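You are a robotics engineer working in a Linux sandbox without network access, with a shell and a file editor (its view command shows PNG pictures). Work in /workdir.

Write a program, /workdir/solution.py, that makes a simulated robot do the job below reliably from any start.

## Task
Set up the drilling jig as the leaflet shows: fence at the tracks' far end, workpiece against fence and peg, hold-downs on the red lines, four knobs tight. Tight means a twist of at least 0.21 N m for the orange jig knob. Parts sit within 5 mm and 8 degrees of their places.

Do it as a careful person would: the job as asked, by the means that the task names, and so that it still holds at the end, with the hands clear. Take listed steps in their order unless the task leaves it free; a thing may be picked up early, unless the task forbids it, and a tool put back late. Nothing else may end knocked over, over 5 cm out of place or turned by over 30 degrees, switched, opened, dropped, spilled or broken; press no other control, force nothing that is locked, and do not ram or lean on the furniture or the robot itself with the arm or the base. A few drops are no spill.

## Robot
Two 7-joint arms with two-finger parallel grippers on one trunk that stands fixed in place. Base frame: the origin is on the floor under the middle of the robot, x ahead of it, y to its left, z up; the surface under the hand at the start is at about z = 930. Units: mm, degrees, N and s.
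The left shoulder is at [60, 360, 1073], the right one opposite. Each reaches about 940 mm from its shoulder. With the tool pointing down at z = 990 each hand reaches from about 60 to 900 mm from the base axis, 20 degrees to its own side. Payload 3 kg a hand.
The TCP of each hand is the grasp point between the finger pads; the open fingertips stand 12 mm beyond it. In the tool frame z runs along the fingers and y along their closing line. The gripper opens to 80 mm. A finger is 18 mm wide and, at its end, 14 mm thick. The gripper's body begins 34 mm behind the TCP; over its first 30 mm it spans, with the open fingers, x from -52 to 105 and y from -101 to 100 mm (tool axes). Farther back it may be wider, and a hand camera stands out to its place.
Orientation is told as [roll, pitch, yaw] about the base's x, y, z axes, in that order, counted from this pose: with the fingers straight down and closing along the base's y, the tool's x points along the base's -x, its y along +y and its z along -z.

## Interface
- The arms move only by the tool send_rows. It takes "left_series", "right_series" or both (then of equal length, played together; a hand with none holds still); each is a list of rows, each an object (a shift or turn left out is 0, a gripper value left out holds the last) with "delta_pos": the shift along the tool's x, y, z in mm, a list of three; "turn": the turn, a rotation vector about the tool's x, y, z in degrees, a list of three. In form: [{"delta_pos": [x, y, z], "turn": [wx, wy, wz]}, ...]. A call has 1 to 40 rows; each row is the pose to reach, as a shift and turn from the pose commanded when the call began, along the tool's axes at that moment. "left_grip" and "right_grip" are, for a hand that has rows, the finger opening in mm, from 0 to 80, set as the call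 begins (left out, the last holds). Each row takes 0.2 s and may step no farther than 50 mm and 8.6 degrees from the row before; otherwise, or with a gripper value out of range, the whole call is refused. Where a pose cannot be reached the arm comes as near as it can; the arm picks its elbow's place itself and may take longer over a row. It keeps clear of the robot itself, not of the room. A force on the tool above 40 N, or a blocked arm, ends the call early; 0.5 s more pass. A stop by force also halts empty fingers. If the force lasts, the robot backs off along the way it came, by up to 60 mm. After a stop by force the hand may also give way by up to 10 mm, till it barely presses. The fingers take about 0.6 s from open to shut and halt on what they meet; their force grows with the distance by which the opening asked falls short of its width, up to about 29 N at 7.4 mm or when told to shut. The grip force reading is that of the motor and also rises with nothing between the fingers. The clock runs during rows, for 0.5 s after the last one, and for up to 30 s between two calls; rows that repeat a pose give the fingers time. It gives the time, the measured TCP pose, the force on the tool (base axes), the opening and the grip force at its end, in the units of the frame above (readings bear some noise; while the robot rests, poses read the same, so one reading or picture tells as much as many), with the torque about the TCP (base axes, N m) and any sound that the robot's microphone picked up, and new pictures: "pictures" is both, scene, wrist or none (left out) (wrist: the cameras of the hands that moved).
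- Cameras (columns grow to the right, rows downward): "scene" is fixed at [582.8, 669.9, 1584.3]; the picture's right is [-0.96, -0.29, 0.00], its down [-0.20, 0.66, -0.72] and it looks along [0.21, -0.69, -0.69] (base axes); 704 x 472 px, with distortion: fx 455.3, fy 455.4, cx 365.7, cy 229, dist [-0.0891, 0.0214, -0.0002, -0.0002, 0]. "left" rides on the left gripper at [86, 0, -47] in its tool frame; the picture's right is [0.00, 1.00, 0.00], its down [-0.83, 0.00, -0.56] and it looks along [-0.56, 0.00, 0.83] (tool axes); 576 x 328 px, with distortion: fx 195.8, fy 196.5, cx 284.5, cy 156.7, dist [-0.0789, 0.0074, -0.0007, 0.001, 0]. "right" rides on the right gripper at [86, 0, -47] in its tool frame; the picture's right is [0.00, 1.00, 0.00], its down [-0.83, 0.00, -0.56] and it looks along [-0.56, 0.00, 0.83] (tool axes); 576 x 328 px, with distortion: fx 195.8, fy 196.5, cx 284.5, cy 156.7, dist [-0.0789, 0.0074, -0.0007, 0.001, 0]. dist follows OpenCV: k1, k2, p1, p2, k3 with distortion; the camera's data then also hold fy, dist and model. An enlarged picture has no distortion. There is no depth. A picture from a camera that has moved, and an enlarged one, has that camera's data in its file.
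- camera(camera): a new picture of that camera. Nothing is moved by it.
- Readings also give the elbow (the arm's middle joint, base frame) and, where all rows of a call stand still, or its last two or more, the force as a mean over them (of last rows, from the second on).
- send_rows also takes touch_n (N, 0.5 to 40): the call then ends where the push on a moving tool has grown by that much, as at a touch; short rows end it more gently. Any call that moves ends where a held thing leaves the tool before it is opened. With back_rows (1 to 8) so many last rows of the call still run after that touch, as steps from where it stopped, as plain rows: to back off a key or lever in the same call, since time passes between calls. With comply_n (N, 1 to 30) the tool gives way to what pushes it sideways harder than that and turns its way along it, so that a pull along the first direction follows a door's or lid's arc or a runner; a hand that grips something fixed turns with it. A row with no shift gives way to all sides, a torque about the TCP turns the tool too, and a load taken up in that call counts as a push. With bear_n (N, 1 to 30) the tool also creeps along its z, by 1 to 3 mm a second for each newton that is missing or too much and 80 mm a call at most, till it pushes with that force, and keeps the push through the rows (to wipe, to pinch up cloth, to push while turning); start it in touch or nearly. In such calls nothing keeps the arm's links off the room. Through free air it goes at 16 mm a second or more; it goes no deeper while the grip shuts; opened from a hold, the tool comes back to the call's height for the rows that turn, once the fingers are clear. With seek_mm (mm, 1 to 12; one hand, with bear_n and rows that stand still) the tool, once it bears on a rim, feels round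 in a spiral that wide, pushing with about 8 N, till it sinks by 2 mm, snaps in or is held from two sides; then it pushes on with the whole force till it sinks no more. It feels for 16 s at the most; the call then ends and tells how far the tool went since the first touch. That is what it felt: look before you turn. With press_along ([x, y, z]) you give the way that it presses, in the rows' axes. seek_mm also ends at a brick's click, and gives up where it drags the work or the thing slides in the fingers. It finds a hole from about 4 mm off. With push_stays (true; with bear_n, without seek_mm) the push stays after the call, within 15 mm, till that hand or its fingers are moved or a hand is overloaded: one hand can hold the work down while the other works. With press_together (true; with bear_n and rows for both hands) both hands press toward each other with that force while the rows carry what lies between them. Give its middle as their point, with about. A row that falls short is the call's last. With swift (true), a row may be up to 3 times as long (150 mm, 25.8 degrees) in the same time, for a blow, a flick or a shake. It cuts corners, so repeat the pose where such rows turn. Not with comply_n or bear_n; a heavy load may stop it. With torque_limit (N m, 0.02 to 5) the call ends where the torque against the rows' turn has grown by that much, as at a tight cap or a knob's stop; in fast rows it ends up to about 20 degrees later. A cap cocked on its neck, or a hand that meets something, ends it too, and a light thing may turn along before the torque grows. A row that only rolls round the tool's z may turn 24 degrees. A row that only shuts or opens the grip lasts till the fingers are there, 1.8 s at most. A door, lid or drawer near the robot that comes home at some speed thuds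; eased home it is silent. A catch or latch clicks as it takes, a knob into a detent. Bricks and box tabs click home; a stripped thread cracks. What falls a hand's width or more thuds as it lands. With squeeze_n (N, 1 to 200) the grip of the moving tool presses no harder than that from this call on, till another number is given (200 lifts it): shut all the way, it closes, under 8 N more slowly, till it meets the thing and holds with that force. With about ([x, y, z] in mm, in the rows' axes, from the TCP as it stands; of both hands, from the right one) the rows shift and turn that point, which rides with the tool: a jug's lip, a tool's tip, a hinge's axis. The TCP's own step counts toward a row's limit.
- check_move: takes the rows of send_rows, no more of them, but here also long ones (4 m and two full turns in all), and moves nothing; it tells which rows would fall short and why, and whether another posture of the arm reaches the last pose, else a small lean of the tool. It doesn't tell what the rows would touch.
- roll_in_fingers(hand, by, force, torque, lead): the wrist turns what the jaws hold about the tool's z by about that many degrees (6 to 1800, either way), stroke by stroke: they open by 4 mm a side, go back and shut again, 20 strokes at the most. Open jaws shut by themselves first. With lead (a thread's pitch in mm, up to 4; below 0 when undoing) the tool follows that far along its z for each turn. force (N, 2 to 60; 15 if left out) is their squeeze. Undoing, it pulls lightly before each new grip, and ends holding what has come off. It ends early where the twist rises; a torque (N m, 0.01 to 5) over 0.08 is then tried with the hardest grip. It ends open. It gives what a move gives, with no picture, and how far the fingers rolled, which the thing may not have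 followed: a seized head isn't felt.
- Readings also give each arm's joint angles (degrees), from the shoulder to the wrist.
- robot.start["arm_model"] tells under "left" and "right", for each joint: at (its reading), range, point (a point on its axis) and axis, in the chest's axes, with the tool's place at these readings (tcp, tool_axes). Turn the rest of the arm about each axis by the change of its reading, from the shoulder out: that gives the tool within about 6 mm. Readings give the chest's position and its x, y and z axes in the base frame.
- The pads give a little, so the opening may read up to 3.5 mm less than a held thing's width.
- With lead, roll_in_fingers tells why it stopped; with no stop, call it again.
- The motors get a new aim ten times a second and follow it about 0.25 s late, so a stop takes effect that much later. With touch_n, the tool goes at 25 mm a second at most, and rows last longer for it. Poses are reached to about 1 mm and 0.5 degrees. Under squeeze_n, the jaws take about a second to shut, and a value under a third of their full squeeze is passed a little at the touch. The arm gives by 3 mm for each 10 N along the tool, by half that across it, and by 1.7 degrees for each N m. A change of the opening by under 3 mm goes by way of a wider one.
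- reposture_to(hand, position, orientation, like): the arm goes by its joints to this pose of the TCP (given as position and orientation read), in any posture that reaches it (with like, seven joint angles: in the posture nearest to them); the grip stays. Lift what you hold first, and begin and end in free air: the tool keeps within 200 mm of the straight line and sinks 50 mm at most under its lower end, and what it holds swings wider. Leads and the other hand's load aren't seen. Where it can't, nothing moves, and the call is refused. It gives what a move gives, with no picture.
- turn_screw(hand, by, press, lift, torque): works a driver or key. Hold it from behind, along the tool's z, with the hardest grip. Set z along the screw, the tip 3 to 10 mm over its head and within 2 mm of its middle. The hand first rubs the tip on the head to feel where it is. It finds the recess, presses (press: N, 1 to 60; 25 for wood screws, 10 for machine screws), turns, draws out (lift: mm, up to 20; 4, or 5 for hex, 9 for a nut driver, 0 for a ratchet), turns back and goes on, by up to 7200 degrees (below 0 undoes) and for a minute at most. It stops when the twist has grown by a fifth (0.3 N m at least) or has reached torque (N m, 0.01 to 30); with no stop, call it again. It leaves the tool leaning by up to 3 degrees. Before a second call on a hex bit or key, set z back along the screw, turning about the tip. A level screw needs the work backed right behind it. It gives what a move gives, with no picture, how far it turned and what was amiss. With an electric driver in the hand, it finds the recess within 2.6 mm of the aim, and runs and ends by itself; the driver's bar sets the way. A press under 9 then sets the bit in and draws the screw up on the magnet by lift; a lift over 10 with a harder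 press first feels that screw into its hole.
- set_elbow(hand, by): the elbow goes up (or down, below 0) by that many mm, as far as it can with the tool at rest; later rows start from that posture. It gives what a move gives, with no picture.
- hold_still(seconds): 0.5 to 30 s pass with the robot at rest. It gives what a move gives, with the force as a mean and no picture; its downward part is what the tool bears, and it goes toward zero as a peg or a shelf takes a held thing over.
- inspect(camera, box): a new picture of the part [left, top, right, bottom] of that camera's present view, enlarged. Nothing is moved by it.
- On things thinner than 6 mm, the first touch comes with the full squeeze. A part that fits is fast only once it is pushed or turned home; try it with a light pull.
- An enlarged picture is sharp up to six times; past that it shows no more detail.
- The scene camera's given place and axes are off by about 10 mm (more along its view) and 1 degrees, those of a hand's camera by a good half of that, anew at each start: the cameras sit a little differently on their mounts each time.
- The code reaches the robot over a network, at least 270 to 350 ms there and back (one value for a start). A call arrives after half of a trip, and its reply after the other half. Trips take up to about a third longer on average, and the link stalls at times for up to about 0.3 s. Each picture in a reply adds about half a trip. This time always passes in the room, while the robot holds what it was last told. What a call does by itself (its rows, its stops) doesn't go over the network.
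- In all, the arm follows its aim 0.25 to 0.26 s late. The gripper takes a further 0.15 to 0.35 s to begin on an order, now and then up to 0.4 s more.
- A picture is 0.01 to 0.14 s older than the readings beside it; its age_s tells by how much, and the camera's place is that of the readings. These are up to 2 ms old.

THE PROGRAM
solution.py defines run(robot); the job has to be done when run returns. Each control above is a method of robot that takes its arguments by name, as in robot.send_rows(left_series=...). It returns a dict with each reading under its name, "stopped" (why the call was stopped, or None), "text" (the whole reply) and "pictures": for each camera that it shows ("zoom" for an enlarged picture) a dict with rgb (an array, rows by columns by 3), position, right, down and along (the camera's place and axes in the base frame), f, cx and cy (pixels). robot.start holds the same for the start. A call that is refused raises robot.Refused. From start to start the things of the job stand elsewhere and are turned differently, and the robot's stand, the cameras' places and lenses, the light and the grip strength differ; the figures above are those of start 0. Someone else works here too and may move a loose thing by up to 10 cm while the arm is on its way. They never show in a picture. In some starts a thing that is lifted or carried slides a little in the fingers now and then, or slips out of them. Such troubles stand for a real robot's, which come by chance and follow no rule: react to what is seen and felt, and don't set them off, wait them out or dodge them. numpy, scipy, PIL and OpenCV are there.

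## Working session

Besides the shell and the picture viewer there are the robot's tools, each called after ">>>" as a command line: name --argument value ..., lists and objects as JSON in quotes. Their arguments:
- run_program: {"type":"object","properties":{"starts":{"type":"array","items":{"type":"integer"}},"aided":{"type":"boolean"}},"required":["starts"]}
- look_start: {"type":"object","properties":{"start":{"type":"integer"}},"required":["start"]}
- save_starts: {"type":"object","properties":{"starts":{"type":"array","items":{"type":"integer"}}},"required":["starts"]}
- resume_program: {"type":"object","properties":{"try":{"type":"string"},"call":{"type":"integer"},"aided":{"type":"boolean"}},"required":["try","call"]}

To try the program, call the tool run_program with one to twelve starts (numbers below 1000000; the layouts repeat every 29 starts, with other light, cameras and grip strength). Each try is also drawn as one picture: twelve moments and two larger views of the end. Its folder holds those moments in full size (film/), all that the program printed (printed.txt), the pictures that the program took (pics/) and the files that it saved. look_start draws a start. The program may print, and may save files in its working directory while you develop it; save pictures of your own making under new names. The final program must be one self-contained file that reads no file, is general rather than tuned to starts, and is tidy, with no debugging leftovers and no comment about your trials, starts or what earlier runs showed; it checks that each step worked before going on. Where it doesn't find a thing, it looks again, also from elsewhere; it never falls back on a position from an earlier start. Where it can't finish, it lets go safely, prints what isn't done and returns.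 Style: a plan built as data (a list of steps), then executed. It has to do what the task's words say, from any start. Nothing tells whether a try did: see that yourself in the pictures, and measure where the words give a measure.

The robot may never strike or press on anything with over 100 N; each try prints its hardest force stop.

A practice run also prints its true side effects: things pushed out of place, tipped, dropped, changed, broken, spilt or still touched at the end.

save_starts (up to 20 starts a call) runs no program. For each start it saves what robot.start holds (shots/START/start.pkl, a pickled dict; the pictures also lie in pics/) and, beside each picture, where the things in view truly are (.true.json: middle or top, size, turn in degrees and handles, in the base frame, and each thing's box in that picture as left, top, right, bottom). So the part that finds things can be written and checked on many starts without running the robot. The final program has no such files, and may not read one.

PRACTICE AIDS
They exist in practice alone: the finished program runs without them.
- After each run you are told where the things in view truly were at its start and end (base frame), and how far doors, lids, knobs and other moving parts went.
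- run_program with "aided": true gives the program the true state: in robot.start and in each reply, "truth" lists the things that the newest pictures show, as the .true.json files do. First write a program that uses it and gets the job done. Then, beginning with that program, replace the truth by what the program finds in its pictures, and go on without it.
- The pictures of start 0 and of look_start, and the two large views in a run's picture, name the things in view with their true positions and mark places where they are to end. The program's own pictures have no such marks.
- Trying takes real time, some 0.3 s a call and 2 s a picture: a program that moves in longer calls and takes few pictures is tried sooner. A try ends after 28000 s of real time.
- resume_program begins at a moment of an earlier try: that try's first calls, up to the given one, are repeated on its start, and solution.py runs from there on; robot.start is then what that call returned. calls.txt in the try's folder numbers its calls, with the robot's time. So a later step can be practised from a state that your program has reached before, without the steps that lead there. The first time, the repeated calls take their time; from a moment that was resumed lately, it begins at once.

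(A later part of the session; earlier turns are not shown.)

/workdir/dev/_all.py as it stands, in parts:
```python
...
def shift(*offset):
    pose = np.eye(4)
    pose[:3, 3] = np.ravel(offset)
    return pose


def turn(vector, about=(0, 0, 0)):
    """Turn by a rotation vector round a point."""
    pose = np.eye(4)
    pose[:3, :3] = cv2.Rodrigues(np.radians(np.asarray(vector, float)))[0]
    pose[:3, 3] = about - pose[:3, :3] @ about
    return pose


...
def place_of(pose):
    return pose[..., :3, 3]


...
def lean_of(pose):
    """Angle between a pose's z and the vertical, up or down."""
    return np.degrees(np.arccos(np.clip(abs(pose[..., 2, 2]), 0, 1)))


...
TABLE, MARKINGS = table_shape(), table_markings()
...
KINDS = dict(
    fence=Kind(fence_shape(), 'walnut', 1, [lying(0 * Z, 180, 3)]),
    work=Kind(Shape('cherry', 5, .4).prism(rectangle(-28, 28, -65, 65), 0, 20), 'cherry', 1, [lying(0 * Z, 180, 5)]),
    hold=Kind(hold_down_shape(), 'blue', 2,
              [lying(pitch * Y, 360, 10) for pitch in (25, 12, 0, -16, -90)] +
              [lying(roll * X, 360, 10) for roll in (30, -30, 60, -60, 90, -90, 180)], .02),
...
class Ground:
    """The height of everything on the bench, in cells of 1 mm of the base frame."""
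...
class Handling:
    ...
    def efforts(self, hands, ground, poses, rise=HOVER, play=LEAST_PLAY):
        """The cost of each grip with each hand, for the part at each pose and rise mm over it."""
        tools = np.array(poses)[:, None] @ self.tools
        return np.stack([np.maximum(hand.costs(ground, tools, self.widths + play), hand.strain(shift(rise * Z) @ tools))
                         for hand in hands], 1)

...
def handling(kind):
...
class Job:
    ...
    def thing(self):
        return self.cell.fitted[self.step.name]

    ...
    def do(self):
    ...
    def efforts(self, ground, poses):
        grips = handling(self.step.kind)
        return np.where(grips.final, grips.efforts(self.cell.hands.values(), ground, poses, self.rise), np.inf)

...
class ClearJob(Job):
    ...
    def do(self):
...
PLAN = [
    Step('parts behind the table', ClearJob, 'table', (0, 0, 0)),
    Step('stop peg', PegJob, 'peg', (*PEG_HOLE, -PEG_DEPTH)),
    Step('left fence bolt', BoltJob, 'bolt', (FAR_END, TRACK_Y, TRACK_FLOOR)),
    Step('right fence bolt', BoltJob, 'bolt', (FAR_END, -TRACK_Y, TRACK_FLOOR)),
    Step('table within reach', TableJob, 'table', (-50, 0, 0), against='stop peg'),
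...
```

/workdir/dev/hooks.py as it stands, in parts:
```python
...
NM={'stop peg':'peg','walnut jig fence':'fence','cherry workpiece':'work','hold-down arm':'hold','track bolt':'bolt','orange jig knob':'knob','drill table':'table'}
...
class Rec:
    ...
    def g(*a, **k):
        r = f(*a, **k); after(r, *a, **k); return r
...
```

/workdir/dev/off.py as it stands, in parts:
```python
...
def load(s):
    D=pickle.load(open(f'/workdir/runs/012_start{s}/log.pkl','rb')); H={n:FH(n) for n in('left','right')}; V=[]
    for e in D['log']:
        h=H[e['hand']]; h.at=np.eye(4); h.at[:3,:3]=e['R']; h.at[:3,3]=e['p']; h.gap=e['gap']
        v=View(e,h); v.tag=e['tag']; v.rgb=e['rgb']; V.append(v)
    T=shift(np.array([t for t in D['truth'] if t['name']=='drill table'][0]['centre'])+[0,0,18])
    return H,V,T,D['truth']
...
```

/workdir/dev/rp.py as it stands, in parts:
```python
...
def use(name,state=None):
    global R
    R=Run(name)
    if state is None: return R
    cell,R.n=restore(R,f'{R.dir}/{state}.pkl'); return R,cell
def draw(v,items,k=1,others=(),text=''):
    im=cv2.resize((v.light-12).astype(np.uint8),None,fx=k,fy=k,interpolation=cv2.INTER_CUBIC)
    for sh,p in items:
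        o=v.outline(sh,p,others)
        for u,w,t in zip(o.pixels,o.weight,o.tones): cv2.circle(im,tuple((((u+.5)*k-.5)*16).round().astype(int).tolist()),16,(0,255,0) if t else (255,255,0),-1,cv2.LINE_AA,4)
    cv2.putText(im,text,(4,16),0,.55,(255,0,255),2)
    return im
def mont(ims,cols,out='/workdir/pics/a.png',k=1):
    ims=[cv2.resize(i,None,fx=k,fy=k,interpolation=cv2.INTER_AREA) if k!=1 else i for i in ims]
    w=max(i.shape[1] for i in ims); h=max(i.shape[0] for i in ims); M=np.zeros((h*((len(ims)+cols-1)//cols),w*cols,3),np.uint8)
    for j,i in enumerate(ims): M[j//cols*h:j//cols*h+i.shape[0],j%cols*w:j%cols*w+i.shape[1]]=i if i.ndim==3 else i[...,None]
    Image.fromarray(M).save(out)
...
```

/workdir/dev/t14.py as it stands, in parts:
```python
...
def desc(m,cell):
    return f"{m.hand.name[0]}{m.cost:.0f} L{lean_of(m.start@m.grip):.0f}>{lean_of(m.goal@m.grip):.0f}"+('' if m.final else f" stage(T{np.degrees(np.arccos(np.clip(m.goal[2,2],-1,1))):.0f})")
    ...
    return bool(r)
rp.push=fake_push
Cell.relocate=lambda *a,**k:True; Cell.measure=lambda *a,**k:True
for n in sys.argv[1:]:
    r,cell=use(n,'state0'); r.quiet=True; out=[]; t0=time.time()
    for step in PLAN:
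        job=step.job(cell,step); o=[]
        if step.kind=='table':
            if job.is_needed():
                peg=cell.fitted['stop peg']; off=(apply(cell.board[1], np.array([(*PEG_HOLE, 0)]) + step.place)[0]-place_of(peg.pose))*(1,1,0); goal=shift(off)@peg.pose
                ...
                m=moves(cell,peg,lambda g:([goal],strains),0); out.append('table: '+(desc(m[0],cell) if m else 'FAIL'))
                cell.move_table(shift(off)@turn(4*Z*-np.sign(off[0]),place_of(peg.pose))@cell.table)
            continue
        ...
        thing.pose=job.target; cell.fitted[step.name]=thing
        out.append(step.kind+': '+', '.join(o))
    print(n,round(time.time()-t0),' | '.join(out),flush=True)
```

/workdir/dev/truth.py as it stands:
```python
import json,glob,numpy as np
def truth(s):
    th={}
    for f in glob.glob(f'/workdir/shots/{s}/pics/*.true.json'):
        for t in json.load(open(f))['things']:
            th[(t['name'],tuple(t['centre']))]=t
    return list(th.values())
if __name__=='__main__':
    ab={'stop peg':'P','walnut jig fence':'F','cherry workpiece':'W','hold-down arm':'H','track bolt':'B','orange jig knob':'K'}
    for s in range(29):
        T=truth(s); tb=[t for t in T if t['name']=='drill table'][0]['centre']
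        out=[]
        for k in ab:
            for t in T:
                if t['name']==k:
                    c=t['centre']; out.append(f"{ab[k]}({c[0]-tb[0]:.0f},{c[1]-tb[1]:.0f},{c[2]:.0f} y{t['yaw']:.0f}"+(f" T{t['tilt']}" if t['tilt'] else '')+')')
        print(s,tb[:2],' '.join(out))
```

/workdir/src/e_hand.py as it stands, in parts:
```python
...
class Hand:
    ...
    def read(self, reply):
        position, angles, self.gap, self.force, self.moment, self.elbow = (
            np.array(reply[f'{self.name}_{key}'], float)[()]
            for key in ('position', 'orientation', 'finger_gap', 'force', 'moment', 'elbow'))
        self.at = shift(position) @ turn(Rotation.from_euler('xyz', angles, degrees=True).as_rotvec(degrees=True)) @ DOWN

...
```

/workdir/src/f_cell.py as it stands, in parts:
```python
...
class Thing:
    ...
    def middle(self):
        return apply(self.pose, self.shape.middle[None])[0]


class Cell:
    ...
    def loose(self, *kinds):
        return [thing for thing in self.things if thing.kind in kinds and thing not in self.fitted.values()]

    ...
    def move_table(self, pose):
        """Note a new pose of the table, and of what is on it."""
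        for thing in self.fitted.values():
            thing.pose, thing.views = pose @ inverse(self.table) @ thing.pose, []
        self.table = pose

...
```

>>> run_program --starts '[29,30,33,35,37,39,42,44,45,49,51,56]' --aided true

```text
start 29: the program ran to its end; ended at 132 s after 75 calls; force stops 0; side effects: none; picture: runs/021_start29/film.png
truly, at the start (base frame, mm): stop peg middle [769.0, 349.0, 964.0], turned 142.0 degrees; walnut jig fence middle [715.0, 197.0, 958.0], turned 0.0 degrees; cherry workpiece middle [670.0, -234.0, 952.0], turned -24.0 degrees; hold-down arm middle [544.0, -384.0, 942.0], turned -41.0 degrees; hold-down arm middle [827.0, -276.0, 949.0], turned -166.0 degrees; track bolt middle [650.0, 385.0, 955.0], turned -16.0 degrees; track bolt middle [869.0, 334.0, 967.0], turned 39.0 degrees; track bolt middle [572.0, 270.0, 967.0], turned -109.0 degrees; track bolt middle [855.0, 35.0, 967.0], turned -89.0 degrees; orange jig knob middle [562.0, -288.0, 953.0], turned 174.0 degrees; orange jig knob middle [585.0, -452.0, 941.0], turned 25.0 degrees; orange jig knob middle [658.0, -320.0, 953.0], turned -105.0 degrees; orange jig knob middle [734.0, -421.0, 941.0], turned 99.0 degrees; drill table middle [710.0, -10.0, 960.0], turned -90.0 degrees; jig parts board middle [740.0, -10.0, 946.0], turned -90.0 degrees
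truly, at the end (base frame, mm): stop peg middle [769.0, 349.0, 964.0], turned 142.0 degrees; walnut jig fence middle [715.0, 197.0, 958.0], turned 0.0 degrees; cherry workpiece middle [670.0, -234.0, 952.0], turned -24.0 degrees; hold-down arm middle [544.0, -384.0, 942.0], turned -41.0 degrees; hold-down arm middle [827.0, -276.0, 949.0], turned -166.0 degrees; track bolt middle [650.0, 385.0, 955.0], turned -16.0 degrees; track bolt middle [869.0, 334.0, 967.0], turned 39.0 degrees; track bolt middle [572.0, 270.0, 967.0], turned -109.0 degrees; track bolt middle [855.0, 35.0, 967.0], turned -89.0 degrees; orange jig knob middle [562.0, -288.0, 953.0], turned 174.0 degrees; orange jig knob middle [585.0, -452.0, 941.0], turned 25.0 degrees; orange jig knob middle [658.0, -320.0, 953.0], turned -105.0 degrees; orange jig knob middle [734.0, -421.0, 941.0], turned 99.0 degrees; spare bar lamp middle [527.0, 717.0, 941.0], turned -172.0 degrees; end chest top drawer middle [514.0, -630.0, 785.0], slid to 0.0 (shut 0.0, open 420.0); narrow chest top drawer middle [513.0, 695.0, 791.0], slid to 0.0 (shut 0.0, open 420.0)
truly, parts that move: end chest top drawer slides from 0 (shut) to 420 (open) mm: 0 at the start, 0 to 0 on the way, 0 at the end; narrow chest top drawer slides from 0 (shut) to 420 (open) mm: 0 at the start, 0 to 0 on the way, 0 at the end
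[] 156

start 30: the program ran to its end; ended at 131 s after 72 calls; force stops 0; side effects: none; picture: runs/021_start30/film.png
truly, at the start (base frame, mm): stop peg middle [900.0, 240.0, 964.0], turned 117.0 degrees; walnut jig fence middle [715.0, 147.0, 958.0], turned 0.0 degrees; cherry workpiece middle [655.0, -269.0, 952.0], turned 0.0 degrees; hold-down arm middle [666.0, -488.0, 937.0], turned 39.0 degrees; hold-down arm middle [791.0, -325.0, 949.0], turned -126.0 degrees; track bolt middle [530.0, 123.0, 955.0], turned -22.0 degrees; track bolt middle [592.0, 357.0, 955.0], turned 155.0 degrees; track bolt middle [681.0, 358.0, 937.0], turned 89.0 degrees; track bolt middle [522.0, 235.0, 955.0], turned -10.0 degrees; orange jig knob middle [507.0, -296.0, 941.0], turned -170.0 degrees; orange jig knob middle [540.0, -426.0, 941.0], turned 168.0 degrees; orange jig knob middle [622.0, -374.0, 953.0], turned -111.0 degrees; orange jig knob middle [690.0, -410.0, 953.0], turned -180.0 degrees; drill table middle [710.0, -60.0, 960.0], turned -90.0 degrees; jig parts board middle [740.0, -60.0, 946.0], turned -90.0 degrees
truly, at the end (base frame, mm): stop peg middle [900.0, 240.0, 964.0], turned 117.0 degrees; walnut jig fence middle [715.0, 147.0, 958.0], turned 0.0 degrees; cherry workpiece middle [655.0, -269.0, 952.0], turned 0.0 degrees; hold-down arm middle [666.0, -488.0, 937.0], turned 39.0 degrees; hold-down arm middle [791.0, -325.0, 949.0], turned -126.0 degrees; track bolt middle [530.0, 123.0, 955.0], turned -22.0 degrees; track bolt middle [592.0, 357.0, 955.0], turned 155.0 degrees; track bolt middle [681.0, 358.0, 937.0], turned 89.0 degrees; track bolt middle [522.0, 235.0, 955.0], turned -10.0 degrees; orange jig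 knob middle [507.0, -296.0, 941.0], turned -170.0 degrees; orange jig knob middle [540.0, -426.0, 941.0], turned 168.0 degrees; orange jig knob middle [622.0, -374.0, 953.0], turned -111.0 degrees; orange jig knob middle [690.0, -410.0, 953.0], turned -180.0 degrees; spare bar lamp middle [527.0, 667.0, 941.0], turned -172.0 degrees
[] 145

start 33: the program ran to its end; ended at 125 s after 72 calls; force stops 0; side effects: none; picture: runs/021_start33/film.png
truly, at the start (base frame, mm): stop peg middle [842.0, 325.0, 964.0], turned 93.0 degrees; walnut jig fence middle [715.0, 247.0, 958.0], turned 0.0 degrees; cherry workpiece middle [655.0, -169.0, 952.0], turned 0.0 degrees; hold-down arm middle [527.0, -97.0, 942.0], turned -74.0 degrees; hold-down arm middle [585.0, -381.0, 937.0], turned -122.0 degrees; track bolt middle [802.0, 439.0, 955.0], turned 11.0 degrees; track bolt middle [638.0, 300.0, 967.0], turned 111.0 degrees; track bolt middle [888.0, 304.0, 967.0], turned 99.0 degrees; track bolt middle [906.0, 246.0, 967.0], turned 127.0 degrees; orange jig knob middle [615.0, -245.0, 953.0], turned 180.0 degrees; orange jig knob middle [637.0, -318.0, 953.0], turned 3.0 degrees; orange jig knob middle [778.0, -194.0, 953.0], turned -27.0 degrees; orange jig knob middle [744.0, -296.0, 953.0], turned 161.0 degrees; drill table middle [710.0, 40.0, 960.0], turned -90.0 degrees; jig parts board middle [740.0, 40.0, 946.0], turned -90.0 degrees
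truly, at the end (base frame, mm): stop peg middle [842.0, 325.0, 964.0], turned 93.0 degrees; walnut jig fence middle [715.0, 247.0, 958.0], turned 0.0 degrees; cherry workpiece middle [655.0, -169.0, 952.0], turned 0.0 degrees; hold-down arm middle [527.0, -97.0, 942.0], turned -74.0 degrees; hold-down arm middle [585.0, -381.0, 937.0], turned -122.0 degrees; track bolt middle [802.0, 439.0, 955.0], turned 11.0 degrees; track bolt middle [638.0, 300.0, 967.0], turned 111.0 degrees; track bolt middle [888.0, 304.0, 967.0], turned 99.0 degrees; track bolt middle [906.0, 246.0, 967.0], turned 127.0 degrees; orange jig knob middle [615.0, -245.0, 953.0], turned 180.0 degrees; orange jig knob middle [637.0, -318.0, 953.0], turned 3.0 degrees; orange jig knob middle [778.0, -194.0, 953.0], turned -27.0 degrees; orange jig knob middle [744.0, -296.0, 953.0], turned 161.0 degrees; end chest top drawer middle [514.0, -580.0, 785.0], slid to 0.0 (shut 0.0, open 420.0); spare bar lamp middle [528.0, 767.0, 941.0], turned -172.0 degrees; long cardboard box middle [740.0, -680.0, 1030.0], turned -178.0 degrees
truly, parts that move: end chest top drawer slides from 0 (shut) to 420 (open) mm: 0 at the start, 0 to 0 on the way, 0 at the end
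[] 140

start 35: the program ran to its end; ended at 135 s after 74 calls; force stops 0; side effects: none; picture: runs/021_start35/film.png
truly, at the start (base frame, mm): stop peg middle [858.0, 392.0, 964.0], turned -125.0 degrees; walnut jig fence middle [715.0, 247.0, 958.0], turned 0.0 degrees; cherry workpiece middle [655.0, -169.0, 952.0], turned 0.0 degrees; hold-down arm middle [531.0, -74.0, 937.0], turned 91.0 degrees; hold-down arm middle [856.0, -287.0, 949.0], turned 72.0 degrees; track bolt middle [703.0, 465.0, 938.0], turned -6.0 degrees; track bolt middle [658.0, 436.0, 955.0], turned 8.0 degrees; track bolt middle [904.0, 233.0, 967.0], turned 53.0 degrees; track bolt middle [909.0, 187.0, 967.0], turned 40.0 degrees; orange jig knob middle [628.0, -228.0, 953.0], turned -2.0 degrees; orange jig knob middle [592.0, -306.0, 953.0], turned 48.0 degrees; orange jig knob middle [765.0, -252.0, 953.0], turned 1.0 degrees; orange jig knob middle [776.0, -322.0, 953.0], turned 158.0 degrees
truly, at the end (base frame, mm): stop peg middle [858.0, 392.0, 964.0], turned -125.0 degrees; walnut jig fence middle [715.0, 247.0, 958.0], turned 0.0 degrees; cherry workpiece middle [655.0, -169.0, 952.0], turned 0.0 degrees; hold-down arm middle [531.0, -74.0, 937.0], turned 91.0 degrees; hold-down arm middle [856.0, -287.0, 949.0], turned 72.0 degrees; track bolt middle [703.0, 465.0, 938.0], turned -6.0 degrees; track bolt middle [658.0, 436.0, 955.0], turned 8.0 degrees; track bolt middle [904.0, 233.0, 967.0], turned 53.0 degrees; track bolt middle [909.0, 187.0, 967.0], turned 40.0 degrees; orange jig knob middle [628.0, -228.0, 953.0], turned -2.0 degrees; orange jig knob middle [592.0, -306.0, 953.0], turned 48.0 degrees; orange jig knob middle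 [765.0, -252.0, 953.0], turned 1.0 degrees; orange jig knob middle [776.0, -322.0, 953.0], turned 158.0 degrees; end chest top drawer middle [514.0, -580.0, 785.0], slid to 0.0 (shut 0.0, open 420.0); spare bar lamp middle [527.0, 767.0, 941.0], turned -172.0 degrees; long cardboard box middle [740.0, -680.0, 1030.0], turned -178.0 degrees
truly, parts that move: end chest top drawer slides from 0 (shut) to 420 (open) mm: 0 at the start, 0 to 0 on the way, 0 at the end
[] 153

start 37: the program ran to its end; ended at 136 s after 75 calls; force stops 0; side effects: none; picture: runs/021_start37/film.png
truly, at the start (base frame, mm): stop peg middle [793.0, 434.0, 952.0], turned 167.0 degrees; walnut jig fence middle [725.0, 271.0, 958.0], turned 1.0 degrees; cherry workpiece middle [655.0, -169.0, 952.0], turned 0.0 degrees; hold-down arm middle [765.0, -184.0, 955.0], turned 109.0 degrees; hold-down arm middle [850.0, -201.0, 958.0], turned -90.0 degrees; track bolt middle [715.0, 395.0, 967.0], turned 85.0 degrees; track bolt middle [792.0, 376.0, 967.0], turned -76.0 degrees; track bolt middle [861.0, 78.0, 967.0], turned -108.0 degrees; track bolt middle [672.0, 433.0, 955.0], turned 22.0 degrees; orange jig knob middle [508.0, -251.0, 941.0], turned 175.0 degrees; orange jig knob middle [623.0, -353.0, 941.0], turned 82.0 degrees; orange jig knob middle [667.0, -235.0, 953.0], turned -44.0 degrees; orange jig knob middle [736.0, -376.0, 941.0], turned 36.0 degrees; drill table middle [710.0, 40.0, 960.0], turned -90.0 degrees; jig parts board middle [740.0, 40.0, 946.0], turned -90.0 degrees
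truly, at the end (base frame, mm): stop peg middle [793.0, 434.0, 952.0], turned 167.0 degrees; walnut jig fence middle [725.0, 271.0, 958.0], turned 1.0 degrees; cherry workpiece middle [655.0, -169.0, 952.0], turned 0.0 degrees; hold-down arm middle [765.0, -184.0, 955.0], turned 109.0 degrees; hold-down arm middle [850.0, -201.0, 958.0], turned -90.0 degrees; track bolt middle [715.0, 395.0, 967.0], turned 85.0 degrees; track bolt middle [792.0, 376.0, 967.0], turned -76.0 degrees; track bolt middle [861.0, 78.0, 967.0], turned -108.0 degrees; track bolt middle [672.0, 433.0, 955.0], turned 22.0 degrees; orange jig knob middle [508.0, -251.0, 941.0], turned 175.0 degrees; orange jig knob middle [623.0, -353.0, 941.0], turned 82.0 degrees; orange jig knob middle [667.0, -235.0, 953.0], turned -44.0 degrees; orange jig knob middle [736.0, -376.0, 941.0], turned 36.0 degrees; spare bar lamp middle [528.0, 767.0, 941.0], turned -172.0 degrees; long cardboard box middle [740.0, -680.0, 1030.0], turned -178.0 degrees
[] 166

start 39: the program ran to its end; ended at 131 s after 73 calls; force stops 0; side effects: none; picture: runs/021_start39/film.png
truly, at the start (base frame, mm): stop peg middle [877.0, 309.0, 964.0], turned -27.0 degrees; walnut jig fence middle [715.0, 247.0, 958.0], turned 0.0 degrees; cherry workpiece middle [655.0, -169.0, 952.0], turned 0.0 degrees; hold-down arm middle [821.0, -343.0, 950.0], turned -144.0 degrees; hold-down arm middle [780.0, -260.0, 949.0], turned 21.0 degrees; track bolt middle [513.0, 52.0, 937.0], turned -6.0 degrees; track bolt middle [778.0, 382.0, 967.0], turned 22.0 degrees; track bolt middle [562.0, 377.0, 967.0], turned 124.0 degrees; track bolt middle [613.0, 460.0, 955.0], turned -53.0 degrees; orange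 jig knob middle [615.0, -245.0, 953.0], turned -180.0 degrees; orange jig knob middle [546.0, -271.0, 945.0], turned 79.0 degrees; orange jig knob middle [668.0, -234.0, 953.0], turned 9.0 degrees; orange jig knob middle [664.0, -395.0, 941.0], turned -91.0 degrees; drill table middle [710.0, 40.0, 960.0], turned -90.0 degrees; jig parts board middle [740.0, 40.0, 946.0], turned -90.0 degrees
truly, at the end (base frame, mm): stop peg middle [877.0, 309.0, 964.0], turned -27.0 degrees; walnut jig fence middle [715.0, 247.0, 958.0], turned 0.0 degrees; cherry workpiece middle [655.0, -169.0, 952.0], turned 0.0 degrees; hold-down arm middle [821.0, -343.0, 950.0], turned -144.0 degrees; hold-down arm middle [780.0, -260.0, 949.0], turned 21.0 degrees; track bolt middle [513.0, 52.0, 937.0], turned -6.0 degrees; track bolt middle [778.0, 382.0, 967.0], turned 22.0 degrees; track bolt middle [562.0, 377.0, 967.0], turned 124.0 degrees; track bolt middle [613.0, 460.0, 955.0], turned -53.0 degrees; orange jig knob middle [615.0, -245.0, 953.0], turned -180.0 degrees; orange jig knob middle [546.0, -271.0, 945.0], turned 79.0 degrees; orange jig knob middle [668.0, -234.0, 953.0], turned 9.0 degrees; orange jig knob middle [664.0, -395.0, 941.0], turned -91.0 degrees; end chest top drawer middle [514.0, -580.0, 785.0], slid to 0.0 (shut 0.0, open 420.0); spare bar lamp middle [527.0, 767.0, 941.0], turned -172.0 degrees; long cardboard box middle [740.0, -680.0, 1030.0], turned -178.0 degrees
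truly, parts that move: end chest top drawer slides from 0 (shut) to 420 (open) mm: 0 at the start, 0 to 0 on the way, 0 at the end
[] 144

start 42: the program ran to its end; ended at 130 s after 72 calls; force stops 0; side effects: none; picture: runs/021_start42/film.png
truly, at the start (base frame, mm): stop peg middle [887.0, 373.0, 964.0], turned 103.0 degrees; walnut jig fence middle [757.0, 230.0, 958.0], turned 1.0 degrees; cherry workpiece middle [655.0, -169.0, 952.0], turned 0.0 degrees; hold-down arm middle [810.0, -151.0, 958.0], turned 156.0 degrees; hold-down arm middle [831.0, -313.0, 949.0], turned -163.0 degrees; track bolt middle [744.0, 292.0, 967.0], turned 100.0 degrees; track bolt middle [844.0, 395.0, 967.0], turned -37.0 degrees; track bolt middle [874.0, 300.0, 967.0], turned -66.0 degrees; track bolt middle [529.0, 416.0, 955.0], turned -135.0 degrees; orange jig knob middle [588.0, -245.0, 953.0], turned -117.0 degrees; orange jig knob middle [620.0, -403.0, 941.0], turned -149.0 degrees; orange jig knob middle [680.0, -285.0, 953.0], turned 128.0 degrees; orange jig knob middle [739.0, -385.0, 941.0], turned 147.0 degrees; drill table middle [710.0, 40.0, 960.0], turned -90.0 degrees; jig parts board middle [740.0, 40.0, 946.0], turned -90.0 degrees
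truly, at the end (base frame, mm): stop peg middle [887.0, 373.0, 964.0], turned 103.0 degrees; walnut jig fence middle [757.0, 230.0, 958.0], turned 1.0 degrees; cherry workpiece middle [655.0, -169.0, 952.0], turned 0.0 degrees; hold-down arm middle [810.0, -151.0, 958.0], turned 156.0 degrees; hold-down arm middle [831.0, -313.0, 949.0], turned -163.0 degrees; track bolt middle [744.0, 292.0, 967.0], turned 100.0 degrees; track bolt middle [844.0, 395.0, 967.0], turned -37.0 degrees; track bolt middle [874.0, 300.0, 967.0], turned -66.0 degrees; track bolt middle [529.0, 416.0, 955.0], turned -135.0 degrees; orange jig knob middle [588.0, -245.0, 953.0], turned -117.0 degrees; orange jig knob middle [620.0, -403.0, 941.0], turned -149.0 degrees; orange jig knob middle [680.0, -285.0, 953.0], turned 128.0 degrees; orange jig knob middle [739.0, -385.0, 941.0], turned 147.0 degrees; end chest top drawer middle [514.0, -580.0, 785.0], slid to 0.0 (shut 0.0, open 420.0); spare bar lamp middle [528.0, 767.0, 941.0], turned -172.0 degrees; long cardboard box middle [740.0, -680.0, 1030.0], turned -178.0 degrees
truly, parts that move: end chest top drawer slides from 0 (shut) to 420 (open) mm: 0 at the start, 0 to 0 on the way, 0 at the end
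[] 139

start 44: the program ran to its end; ended at 125 s after 73 calls; force stops 0; side effects: none; picture: runs/021_start44/film.png
truly, at the start (base frame, mm): stop peg middle [725.0, 444.0, 938.0], turned 10.0 degrees; walnut jig fence middle [715.0, 247.0, 958.0], turned 0.0 degrees; cherry workpiece middle [655.0, -169.0, 952.0], turned 0.0 degrees; hold-down arm middle [867.0, -214.0, 949.0], turned -134.0 degrees; hold-down arm middle [780.0, -362.0, 942.0], turned -174.0 degrees; track bolt middle [576.0, 375.0, 967.0], turned -4.0 degrees; track bolt middle [530.0, 46.0, 955.0], turned 161.0 degrees; track bolt middle [533.0, 294.0, 955.0], turned 94.0 degrees; track bolt middle [663.0, 325.0, 967.0], turned -156.0 degrees; orange jig knob middle [538.0, -210.0, 941.0], turned -104.0 degrees; orange jig knob middle [529.0, -326.0, 941.0], turned 11.0 degrees; orange jig knob middle [715.0, -258.0, 953.0], turned 88.0 degrees; orange jig knob middle [685.0, -368.0, 941.0], turned 77.0 degrees; drill table middle [710.0, 40.0, 960.0], turned -90.0 degrees; jig parts board middle [740.0, 40.0, 946.0], turned -90.0 degrees
truly, at the end (base frame, mm): stop peg middle [725.0, 444.0, 938.0], turned 10.0 degrees; walnut jig fence middle [715.0, 247.0, 958.0], turned 0.0 degrees; cherry workpiece middle [655.0, -169.0, 952.0], turned 0.0 degrees; hold-down arm middle [867.0, -214.0, 949.0], turned -134.0 degrees; hold-down arm middle [780.0, -362.0, 942.0], turned -174.0 degrees; track bolt middle [576.0, 375.0, 967.0], turned -4.0 degrees; track bolt middle [530.0, 46.0, 955.0], turned 161.0 degrees; track bolt middle [533.0, 294.0, 955.0], turned 94.0 degrees; track bolt middle [663.0, 325.0, 967.0], turned -156.0 degrees; orange jig knob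 middle [538.0, -210.0, 941.0], turned -104.0 degrees; orange jig knob middle [529.0, -326.0, 941.0], turned 11.0 degrees; orange jig knob middle [715.0, -258.0, 953.0], turned 88.0 degrees; orange jig knob middle [685.0, -368.0, 941.0], turned 77.0 degrees; end chest top drawer middle [514.0, -580.0, 785.0], slid to 0.0 (shut 0.0, open 420.0); spare bar lamp middle [528.0, 767.0, 941.0], turned -172.0 degrees; long cardboard box middle [740.0, -680.0, 1030.0], turned -178.0 degrees
truly, parts that move: end chest top drawer slides from 0 (shut) to 420 (open) mm: 0 at the start, 0 to 0 on the way, 0 at the end
[] 138

start 45: the program ran to its end; ended at 137 s after 76 calls; force stops 0; side effects: none; picture: runs/021_start45/film.png
truly, at the start (base frame, mm): stop peg middle [866.0, 428.0, 964.0], turned -23.0 degrees; walnut jig fence middle [765.0, 297.0, 958.0], turned 0.0 degrees; cherry workpiece middle [705.0, -119.0, 952.0], turned 0.0 degrees; hold-down arm middle [727.0, -335.0, 937.0], turned 150.0 degrees; hold-down arm middle [843.0, -160.0, 949.0], turned -1.0 degrees; track bolt middle [666.0, 511.0, 938.0], turned 3.0 degrees; track bolt middle [613.0, 101.0, 967.0], turned 43.0 degrees; track bolt middle [937.0, 358.0, 967.0], turned 145.0 degrees; track bolt middle [576.0, 429.0, 955.0], turned 57.0 degrees; orange jig knob middle [613.0, -233.0, 953.0], turned 109.0 degrees; orange jig knob middle [665.0, -260.0, 953.0], turned 180.0 degrees; orange jig knob middle [803.0, -237.0, 953.0], turned 125.0 degrees; orange jig knob middle [740.0, -260.0, 953.0], turned 180.0 degrees; drill table middle [760.0, 90.0, 960.0], turned -90.0 degrees
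truly, at the end (base frame, mm): stop peg middle [866.0, 428.0, 964.0], turned -23.0 degrees; walnut jig fence middle [765.0, 297.0, 958.0], turned 0.0 degrees; cherry workpiece middle [705.0, -119.0, 952.0], turned 0.0 degrees; hold-down arm middle [727.0, -335.0, 937.0], turned 150.0 degrees; hold-down arm middle [843.0, -160.0, 949.0], turned -1.0 degrees; track bolt middle [666.0, 511.0, 938.0], turned 3.0 degrees; track bolt middle [613.0, 101.0, 967.0], turned 43.0 degrees; track bolt middle [937.0, 358.0, 967.0], turned 145.0 degrees; track bolt middle [576.0, 429.0, 955.0], turned 57.0 degrees; orange jig knob middle [613.0, -233.0, 953.0], turned 109.0 degrees; orange jig knob middle [665.0, -260.0, 953.0], turned 180.0 degrees; orange jig knob middle [803.0, -237.0, 953.0], turned 125.0 degrees; orange jig knob middle [740.0, -260.0, 953.0], turned 180.0 degrees; end chest top drawer middle [564.0, -530.0, 785.0], slid to 0.0 (shut 0.0, open 420.0)
truly, parts that move: end chest top drawer slides from 0 (shut) to 420 (open) mm: 0 at the start, 0 to 0 on the way, 0 at the end
[] 150

start 49: the program ran to its end; ended at 123 s after 72 calls; force stops 0; side effects: none; picture: runs/021_start49/film.png
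truly, at the start (base frame, mm): stop peg middle [887.0, 213.0, 964.0], turned 114.0 degrees; walnut jig fence middle [715.0, 147.0, 958.0], turned 0.0 degrees; cherry workpiece middle [655.0, -269.0, 952.0], turned 0.0 degrees; hold-down arm middle [787.0, -348.0, 949.0], turned -1.0 degrees; hold-down arm middle [637.0, -481.0, 937.0], turned -88.0 degrees; track bolt middle [534.0, -36.0, 955.0], turned 50.0 degrees; track bolt middle [734.0, 366.0, 955.0], turned -146.0 degrees; track bolt middle [884.0, 45.0, 967.0], turned -4.0 degrees; track bolt middle [651.0, 199.0, 967.0], turned -104.0 degrees; orange jig knob middle [519.0, -328.0, 941.0], turned 105.0 degrees; orange jig knob middle [524.0, -439.0, 941.0], turned -85.0 degrees; orange jig knob middle [710.0, -350.0, 953.0], turned 97.0 degrees; orange jig knob middle [613.0, -405.0, 953.0], turned 45.0 degrees; drill table middle [710.0, -60.0, 960.0], turned -90.0 degrees
truly, at the end (base frame, mm): stop peg middle [887.0, 213.0, 964.0], turned 114.0 degrees; walnut jig fence middle [715.0, 147.0, 958.0], turned 0.0 degrees; cherry workpiece middle [655.0, -269.0, 952.0], turned 0.0 degrees; hold-down arm middle [787.0, -348.0, 949.0], turned -1.0 degrees; hold-down arm middle [637.0, -481.0, 937.0], turned -88.0 degrees; track bolt middle [534.0, -36.0, 955.0], turned 50.0 degrees; track bolt middle [734.0, 366.0, 955.0], turned -146.0 degrees; track bolt middle [884.0, 45.0, 967.0], turned -4.0 degrees; track bolt middle [651.0, 199.0, 967.0], turned -104.0 degrees; orange jig knob middle [519.0, -328.0, 941.0], turned 105.0 degrees; orange jig knob middle [524.0, -439.0, 941.0], turned -85.0 degrees; orange jig knob middle [710.0, -350.0, 953.0], turned 97.0 degrees; orange jig knob middle [613.0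, -405.0, 953.0], turned 45.0 degrees; spare bar lamp middle [527.0, 667.0, 941.0], turned -172.0 degrees
[] 143

start 51: the program ran to its end; ended at 142 s after 76 calls; force stops 0; side effects: none; picture: runs/021_start51/film.png
truly, at the start (base frame, mm): stop peg middle [945.0, 415.0, 964.0], turned 5.0 degrees; walnut jig fence middle [765.0, 297.0, 958.0], turned 0.0 degrees; cherry workpiece middle [705.0, -119.0, 952.0], turned 0.0 degrees; hold-down arm middle [618.0, -282.0, 944.0], turned 106.0 degrees; hold-down arm middle [916.0, -266.0, 949.0], turned -152.0 degrees; track bolt middle [789.0, 502.0, 955.0], turned -175.0 degrees; track bolt middle [800.0, 365.0, 967.0], turned -39.0 degrees; track bolt middle [583.0, 187.0, 955.0], turned -128.0 degrees; track bolt middle [734.0, 513.0, 955.0], turned -158.0 degrees; orange jig knob middle [665.0, -195.0, 953.0], turned 180.0 degrees; orange jig knob middle [687.0, -268.0, 953.0], turned 53.0 degrees; orange jig knob middle [825.0, -230.0, 953.0], turned 154.0 degrees; orange jig knob middle [715.0, -346.0, 941.0], turned 158.0 degrees; drill table middle [760.0, 90.0, 960.0], turned -90.0 degrees; jig parts board middle [790.0, 90.0, 946.0], turned -90.0 degrees
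truly, at the end (base frame, mm): stop peg middle [945.0, 415.0, 964.0], turned 5.0 degrees; walnut jig fence middle [765.0, 297.0, 958.0], turned 0.0 degrees; cherry workpiece middle [705.0, -119.0, 952.0], turned 0.0 degrees; hold-down arm middle [618.0, -282.0, 944.0], turned 106.0 degrees; hold-down arm middle [916.0, -266.0, 949.0], turned -152.0 degrees; track bolt middle [789.0, 502.0, 955.0], turned -175.0 degrees; track bolt middle [800.0, 365.0, 967.0], turned -39.0 degrees; track bolt middle [583.0, 187.0, 955.0], turned -128.0 degrees; track bolt middle [734.0, 513.0, 955.0], turned -158.0 degrees; orange jig knob middle [665.0, -195.0, 953.0], turned 180.0 degrees; orange jig knob middle [687.0, -268.0, 953.0], turned 53.0 degrees; orange jig knob middle [825.0, -230.0, 953.0], turned 154.0 degrees; orange jig knob middle [715.0, -346.0, 941.0], turned 158.0 degrees; end chest top drawer middle [564.0, -530.0, 785.0], slid to 0.0 (shut 0.0, open 420.0)
truly, parts that move: end chest top drawer slides from 0 (shut) to 420 (open) mm: 0 at the start, 0 to 0 on the way, 0 at the end
[] 167

start 56: the program ran to its end; ended at 128 s after 71 calls; force stops 0; side effects: none; picture: runs/021_start56/film.png
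truly, at the start (base frame, mm): stop peg middle [829.0, 386.0, 952.0], turned -65.0 degrees; walnut jig fence middle [765.0, 197.0, 958.0], turned 0.0 degrees; cherry workpiece middle [705.0, -219.0, 952.0], turned 0.0 degrees; hold-down arm middle [584.0, -377.0, 942.0], turned 93.0 degrees; hold-down arm middle [864.0, -341.0, 949.0], turned -21.0 degrees; track bolt middle [616.0, 297.0, 967.0], turned 41.0 degrees; track bolt middle [582.0, 119.0, 955.0], turned -144.0 degrees; track bolt middle [639.0, 407.0, 938.0], turned 0.0 degrees; track bolt middle [912.0, 45.0, 967.0], turned 39.0 degrees; orange jig knob middle [665.0, -295.0, 953.0], turned -180.0 degrees; orange jig knob middle [666.0, -416.0, 945.0], turned -11.0 degrees; orange jig knob middle [769.0, -292.0, 953.0], turned -81.0 degrees; orange jig knob middle [846.0, -408.0, 941.0], turned 90.0 degrees; drill table middle [760.0, -10.0, 960.0], turned -90.0 degrees
truly, at the end (base frame, mm): stop peg middle [829.0, 386.0, 952.0], turned -65.0 degrees; walnut jig fence middle [765.0, 197.0, 958.0], turned 0.0 degrees; cherry workpiece middle [705.0, -219.0, 952.0], turned 0.0 degrees; hold-down arm middle [584.0, -377.0, 942.0], turned 93.0 degrees; hold-down arm middle [864.0, -341.0, 949.0], turned -21.0 degrees; track bolt middle [616.0, 297.0, 967.0], turned 41.0 degrees; track bolt middle [582.0, 119.0, 955.0], turned -144.0 degrees; track bolt middle [639.0, 407.0, 938.0], turned 0.0 degrees; track bolt middle [912.0, 45.0, 967.0], turned 39.0 degrees; orange jig knob middle [665.0, -295.0, 953.0], turned -180.0 degrees; orange jig knob middle [666.0, -416.0, 945.0], turned -11.0 degrees; orange jig knob middle [769.0, -292.0, 953.0], turned -81.0 degrees; orange jig knob middle [846.0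, -408.0, 941.0], turned 90.0 degrees; spare bar lamp middle [577.0, 717.0, 941.0], turned -172.0 degrees; end chest top drawer middle [564.0, -630.0, 785.0], slid to 0.0 (shut 0.0, open 420.0)
truly, parts that move: end chest top drawer slides from 0 (shut) to 420 (open) mm: 0 at the start, 0 to 0 on the way, 0 at the end
[] 151
```

```bash
cd /workdir/dev; cat > t25.py <<'EOF'
"""survey vs truth"""
import rp,sys
from rp import *
import truth as TR
for nm in sys.argv[1:]:
    r,cell=use(nm,'state0'); T=TR.truth(int(nm.split('start')[1])%29); o=[]; worst=0
    for t in T:
        k=NM.get(t['name'])
        if not k or k=='table': continue
        c=[x for x in cell.things if x.kind==k]
        if not c: o.append(f'MISSING {k}'); continue
        x=min(c,key=lambda x:np.linalg.norm(x.middle-t['centre'])); d=np.linalg.norm(x.middle-t['centre']); tl=np.degrees(np.arccos(np.clip(x.pose[2,2],-1,1)))
        worst=max(worst,d)
        if d>3.5 or abs(tl-t['tilt'])>8 or x.score<.5: o.append(f"{k} d{d:.0f} T{tl:.0f}/{t['tilt']} s{x.score:.2f}")
    print(nm,len(cell.things),f'worst {worst:.1f}',*o,sep=' | ')
EOF
python3 t25.py $(cd ../runs; ls -d 021_*)
python3 - <<'EOF'
s=open('/workdir/dev/t14.py').read()
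s=s.replace("rp.push=fake_push","""rp.push=fake_push
def fake_take(cell,thing,seats,regrips,guess):
    o.append(f'ASIDE {thing.kind} '+desc(guess,cell)); guess.hand.load=thing; return guess
rp.take=fake_take; rp.comes_up=lambda *a:True
def fake_down(cell,hand,goal): hand.load.pose=goal; hand.load=None
rp.set_down=fake_down""")
s=s.replace("""        if step.kind=='table':
""","""        if step.job is ClearJob:
            job.do(); o and out.append('clear: '+', '.join(o)); continue
        if step.kind=='table':
""")
s=s.replace("cell.move_table(shift(off)@turn(4*Z*-np.sign(off[0]),place_of(peg.pose))@cell.table)","cell.move_table(shift(off)@turn(7*Z*-np.sign(off[0]),place_of(peg.pose))@cell.table)")
s=s.replace("out.append(step.kind+': '+', '.join(o))","out.append(step.kind[:2]+':'+','.join(o))")
s=s.replace("' | '.join(out)","'|'.join(out).replace(' L0>0','').replace(' L0','')")
open('/workdir/dev/t14.py','w').write(s)
EOF
(python3 t14.py 021_start{29,30,33,35,37,39} > /tmp/p1.txt 2>&1 &  python3 t14.py 021_start{42,44,45,49,51,56} > /tmp/p2.txt 2>&1; wait); cat /tmp/p1.txt /tmp/p2.txt
```

```text
021_start29 | 13 | worst 3.9 | hold d4 T17/16 s0.57
021_start30 | 13 | worst 2.0
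021_start33 | 13 | worst 2.4
021_start35 | 13 | worst 2.4
021_start37 | 13 | worst 3.3 | work d1 T0/0 s0.47
021_start39 | 13 | worst 2.0
021_start42 | 13 | worst 1.7
021_start44 | 13 | worst 1.6
021_start45 | 13 | worst 16.3 | hold d16 T34/16 s0.57
021_start49 | 13 | worst 27.8 | hold d28 T36/16 s0.69
021_start51 | 13 | worst 1.8
021_start56 | 13 | worst 1.9
021_start29 45 clear: ASIDE bolt l5 L30>30|pe:l0|bo:l0,push(176 h0 l)|bo:l0,push(176 h0 r)|fe:r8 L20>20|kn:r1 L10>10,turn r180|kn:r13 stage(T0),l1 L10>10,turn l60 L10|bo:l0,push(110 h0 l)|bo:l1 L10>10,push(110 h0 l L10)|wo:r0,push(34 h0 l),push(3 h90 r)|ho:r15 L3>4 stage(T16),l2 L6>10|ho:r47 L50>40 stage(T90),r17 L60>30|kn:r0,turn r180|kn:r2 L20>20,turn l180
021_start30 44 pe:l2 L20>20|bo:l0,push(176 h0 l L10)|bo:l0,push(176 h0 r)|fe:r3 L10>10|kn:r0,turn r180|kn:r7 L30>30,turn l60 L20|bo:r0,push(110 h0 l)|bo:l52 L2>2 stage(T98),l35 L38>60 stage(T0),r0,push(110 h0 l L18)|wo:r4,push(34 h0 l),push(3 h90 r)|ho:r7 L27>10|ho:r2 L6>10|kn:r0,turn r180|kn:r62 L50>40 stage(T90),r29 L40>50 stage(T0),l0,turn l180
021_start33 44 pe:l1 L10>10|bo:l0,push(175 h0 l)|bo:l0,push(175 h0 l L18)|fe:l4 L10>10|kn:r1 L10>10,turn r60 L10|kn:l2 L10>10,turn l240|bo:l2 L20>20,push(110 h0 l)|bo:l4 L20>20,push(110 h0 l L10)|wo:r2,push(34 h0 l),push(3 h90 r)|ho:l76 stage(T90),l59 L30>60 stage(T90),l32 L60>46 stage(T16),l2 L6>10|ho:r2 L6>10|kn:r0,turn r240|kn:r14 stage(T0),l0,turn l180
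021_start35 31 pe:l1 L10>10|bo:l0,push(176 h0 l)|bo:l4 L20>20,push(176 h0 l L18)|fe:l4 L10>10|kn:r1 L10>10,turn r60 L10|kn:l3 L20>20,turn l240|bo:l6 L30>30,push(110 h0 l)|bo:l47 L1>1 stage(T101),l32 L41>60 stage(T0),l0,push(110 h0 l L10)|wo:r2,push(34 h0 l),push(3 h90 r)|ho:l2 L6>10|ho:r17 L16>16 stage(T16),r3 L6>10|kn:r0,turn r240|kn:l1 L10>10,turn l240
021_start37 44 clear: ASIDE bolt l3 L20>20|pe:l0|bo:l0,push(175 h0 l)|bo:l0,push(176 h0 l L18)|fe:l5 L10>10|kn:r2 L10>10,turn r60 L10|kn:r12 stage(T0),l0,turn l180|bo:l0,push(110 h0 l)|bo:l0,push(110 h0 l L10)|wo:r2,push(34 h0 l),push(3 h90 r)|ho:r21 L30>14 stage(T16),l3 L6>10|ho:r4 L10>0|kn:r16 L40>40,turn r240|kn:r62 L50>40 stage(T90),l30 L40>50 stage(T0),l0,turn l180
021_start39 41 pe:l2 L10>10|bo:l52 L2>2 stage(T98),l35 L38>60 stage(T0),l0,push(176 h0 l)|bo:l0,push(176 h0 l L18)|fe:l4 L10>10|kn:r1 L10>10,turn r60 L10|kn:l2 L10>10,turn l240|bo:l0,push(110 h0 l)|bo:l0,push(110 h0 l L10)|wo:r4,push(34 h0 l),push(3 h90 r)|ho:r14 L4>4 stage(T16),l2 L6>10|ho:r76 L1>10 stage(T90),l61 L30>60 stage(T90),l32 L50>56 stage(T16),r2 L6>10|kn:r0,turn r240|kn:l30 L40>50 stage(T0),l0,turn l180
021_start42 39 pe:l2 L20>20|bo:l0,push(176 h0 l L15)|bo:l0,push(176 h0 l L18)|fe:push(30 h1 l),l27 L10>10 stage(T0),l5 L10>10|kn:r1 L10>10,turn r60 L10|kn:l1 L10>10,turn l240|bo:l1 L10>10,push(110 h0 l)|bo:l1 L10>10,push(110 h0 l L10)|wo:r2,push(34 h0 l),push(3 h90 r)|ho:r15 L4>4 stage(T16),l3 L6>10|ho:FAIL there is no hold that can be taken|kn:r0,turn r240|kn:r7 L30>30,turn l240
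021_start44 45 pe:l33 stage(T90),l19 L50>40|bo:r0,push(176 h-0 l)|bo:l0,push(176 h-0 l L18)|fe:l5 L10>10|kn:r1 L10>10,turn r60 L10|kn:l3 L20>20,turn l240|bo:l0,push(110 h-0 l)|bo:l0,push(110 h-0 l L10)|wo:r4,push(34 h-0 l),push(3 h90 r)|ho:r16 L14>14 stage(T16),l3 L6>10|ho:r74 stage(T90),l61 L30>60 stage(T90),l32 L50>56 stage(T16),r2 L6>10|kn:r0,turn r240|kn:l4,turn l180
021_start45 32 pe:l1 L10>10|bo:l0,push(176 h0 l L10)|bo:l0,push(176 h0 l L25)|table: l1 L10>10|fe:l1 L10>10|kn:r5 L30>30,turn r60 L30|kn:l5 L30>30,turn l240|table: l8|bo:l5 L30>30,push(110 h0 l)|bo:l36 L51>50 stage(T0),l0,push(110 h0 l L10)|wo:l6,push(34 h0 l),push(3 h90 r L18)|ho:r19 L6>6 stage(T16),l2 L6>10|ho:r4 L18>10|kn:r2 L10>10,turn r60 L20|kn:r13 L10>10 stage(T0),l0,turn l180
021_start49 26 clear: ASIDE bolt l7 L30>30|pe:l2 L20>20|bo:l0,push(176 h0 l L10)|bo:l0,push(176 h0 r)|fe:r3 L10>10|kn:r0,turn r180|kn:l2 L20>20,turn l60 L20|bo:l0,push(110 h0 l)|bo:l0,push(110 h0 l L18)|wo:r2,push(34 h0 l),push(3 h90 r)|ho:r5 L7>10|ho:r3 L6>10|kn:r0,turn r180|kn:r1 L10>10,turn l180
021_start51 22 pe:l7 L30>30|bo:l0,push(176 h0 l L10)|bo:l0,push(176 h0 l L25)|table: l1 L10>10|fe:l1 L10>10|kn:r6 L30>30,turn r60 L30|kn:l2 L10>10,turn l240|table: l8|bo:l0,push(110 h0 l)|bo:l0,push(110 h0 l L10)|wo:l6 L10>10,push(34 h0 l),push(3 h90 r L18)|ho:l11 L15>40|ho:r11 L14>30|kn:r2 L10>10,turn r60 L20|kn:r13 L10>10 stage(T0),l0,turn l180
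021_start56 41 clear: ASIDE bolt l15 L40>40|pe:l1 L10>10|bo:r0,push(175 h0 l L10)|bo:l0,push(176 h0 r L10)|table: l1 L10>10|fe:l7 L20>20|kn:r2 L10>10,turn r60 L20|kn:r13 stage(T0),l1 L10>10,turn l120 L10|table: l9 L10>10|bo:l0,push(110 h0 l)|bo:l36 L51>50 stage(T0),r0,push(110 h0 r)|wo:r2,push(34 h0 l L10),push(3 h90 r L18)|ho:r15 L6>6 stage(T16),l2 L6>10|ho:r64 L30>60 stage(T90),r32 L50>56 stage(T16),r2 L6>10|kn:r11 L30>30,turn r240|kn:r30 L40>50 stage(T0),l0,turn l240
```

```bash
cd /workdir/dev; cat > t26.py <<'EOF'
import rp,sys
from rp import *
r,cell=use('021_start42','state0'); hands=list(cell.hands.values()); g=handling('hold')
t=min(cell.loose('hold'),key=lambda t:abs(t.middle[1]+151)); print(t.pose.round(2))
for n in (0,6,8,11,12,13,14):
    built=[(KINDS[s.kind].shape,s.job(cell,s).target) for s in PLAN[:n] if s.kind!='table']
    gr=Ground(cell.base,[(TABLE,cell.table),*built]); e=g.efforts(hands,gr,[t.pose])[0]
    print(n,PLAN[n].name,np.isfinite(e).sum(1),[(h,place_of(g.tools[k]).round(),round(lean_of(t.pose@g.tools[k])),round(e[h,k])) for h,k in zip(*np.where(np.isfinite(e)))][:5])
ims=[]
for nm in ('021_start45','021_start49'):
    r,cell=use(nm,'state0')
    for t in cell.loose('hold'): ims.append(draw(t.views[0],[(t.shape,t.pose)],1.2,text=f'{t.score:.2f}'))
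mont(ims,2)
EOF
python3 t26.py; grep -ah "locate hold" ../runs/021_start4[59]/log.txt
```

```text
[[   0.91    0.41   -0.    802.07]
 [  -0.41    0.91    0.   -148.39]
 [   0.     -0.      1.    941.6 ]
 [   0.      0.      0.      1.  ]]
0 parts behind the table [0 2] [(np.int64(1), array([ 4.,  0., 35.]), 0, 0), (np.int64(1), array([ 4.,  0., 35.]), 0, 0)]
6 fence [0 2] [(np.int64(1), array([ 4.,  0., 35.]), 0, 0), (np.int64(1), array([ 4.,  0., 35.]), 0, 0)]
8 left fence knob [0 0] []
11 right clamp bolt [0 0] []
12 workpiece [0 0] []
13 left hold-down [0 0] []
14 right hold-down [0 0] []
[46 68s] locate hold [46] 0.65 [ 842.7 -160.3  950.4] yaw 179.3 tilt 15.7 ERR [-0.3 -0.3  1.4] true yaw -1.0 tilt 16
[50 80s] locate hold [50] 0.57 [ 731.7 -333.2  952.5] yaw 155.5 tilt 33.9 ERR [ 4.7  1.8 15.5] true yaw 150.0 tilt 16
[57 92s] locate hold [57] 0.49 [ 721.7 -333.3  950.8] yaw 158.8 tilt 26.1 ERR [-5.3  1.7 13.8] true yaw 150.0 tilt 16
[45 64s] locate hold [45] 0.66 [ 786.5 -347.9  949.9] yaw 178.3 tilt 15.7 ERR [-0.5  0.1  0.9] true yaw -1.0 tilt 16
[51 75s] locate hold [51] 0.69 [ 648.  -473.9  961.5] yaw -87.5 tilt 36.4 ERR [11.   7.1 24.5] true yaw -88.0 tilt 16
[57 85s] locate hold [57] 0.59 [ 637.7 -482.9  936.5] yaw 91.9 tilt 18.9 ERR [ 0.7 -1.9 -0.5] true yaw -88.0 tilt 16
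```

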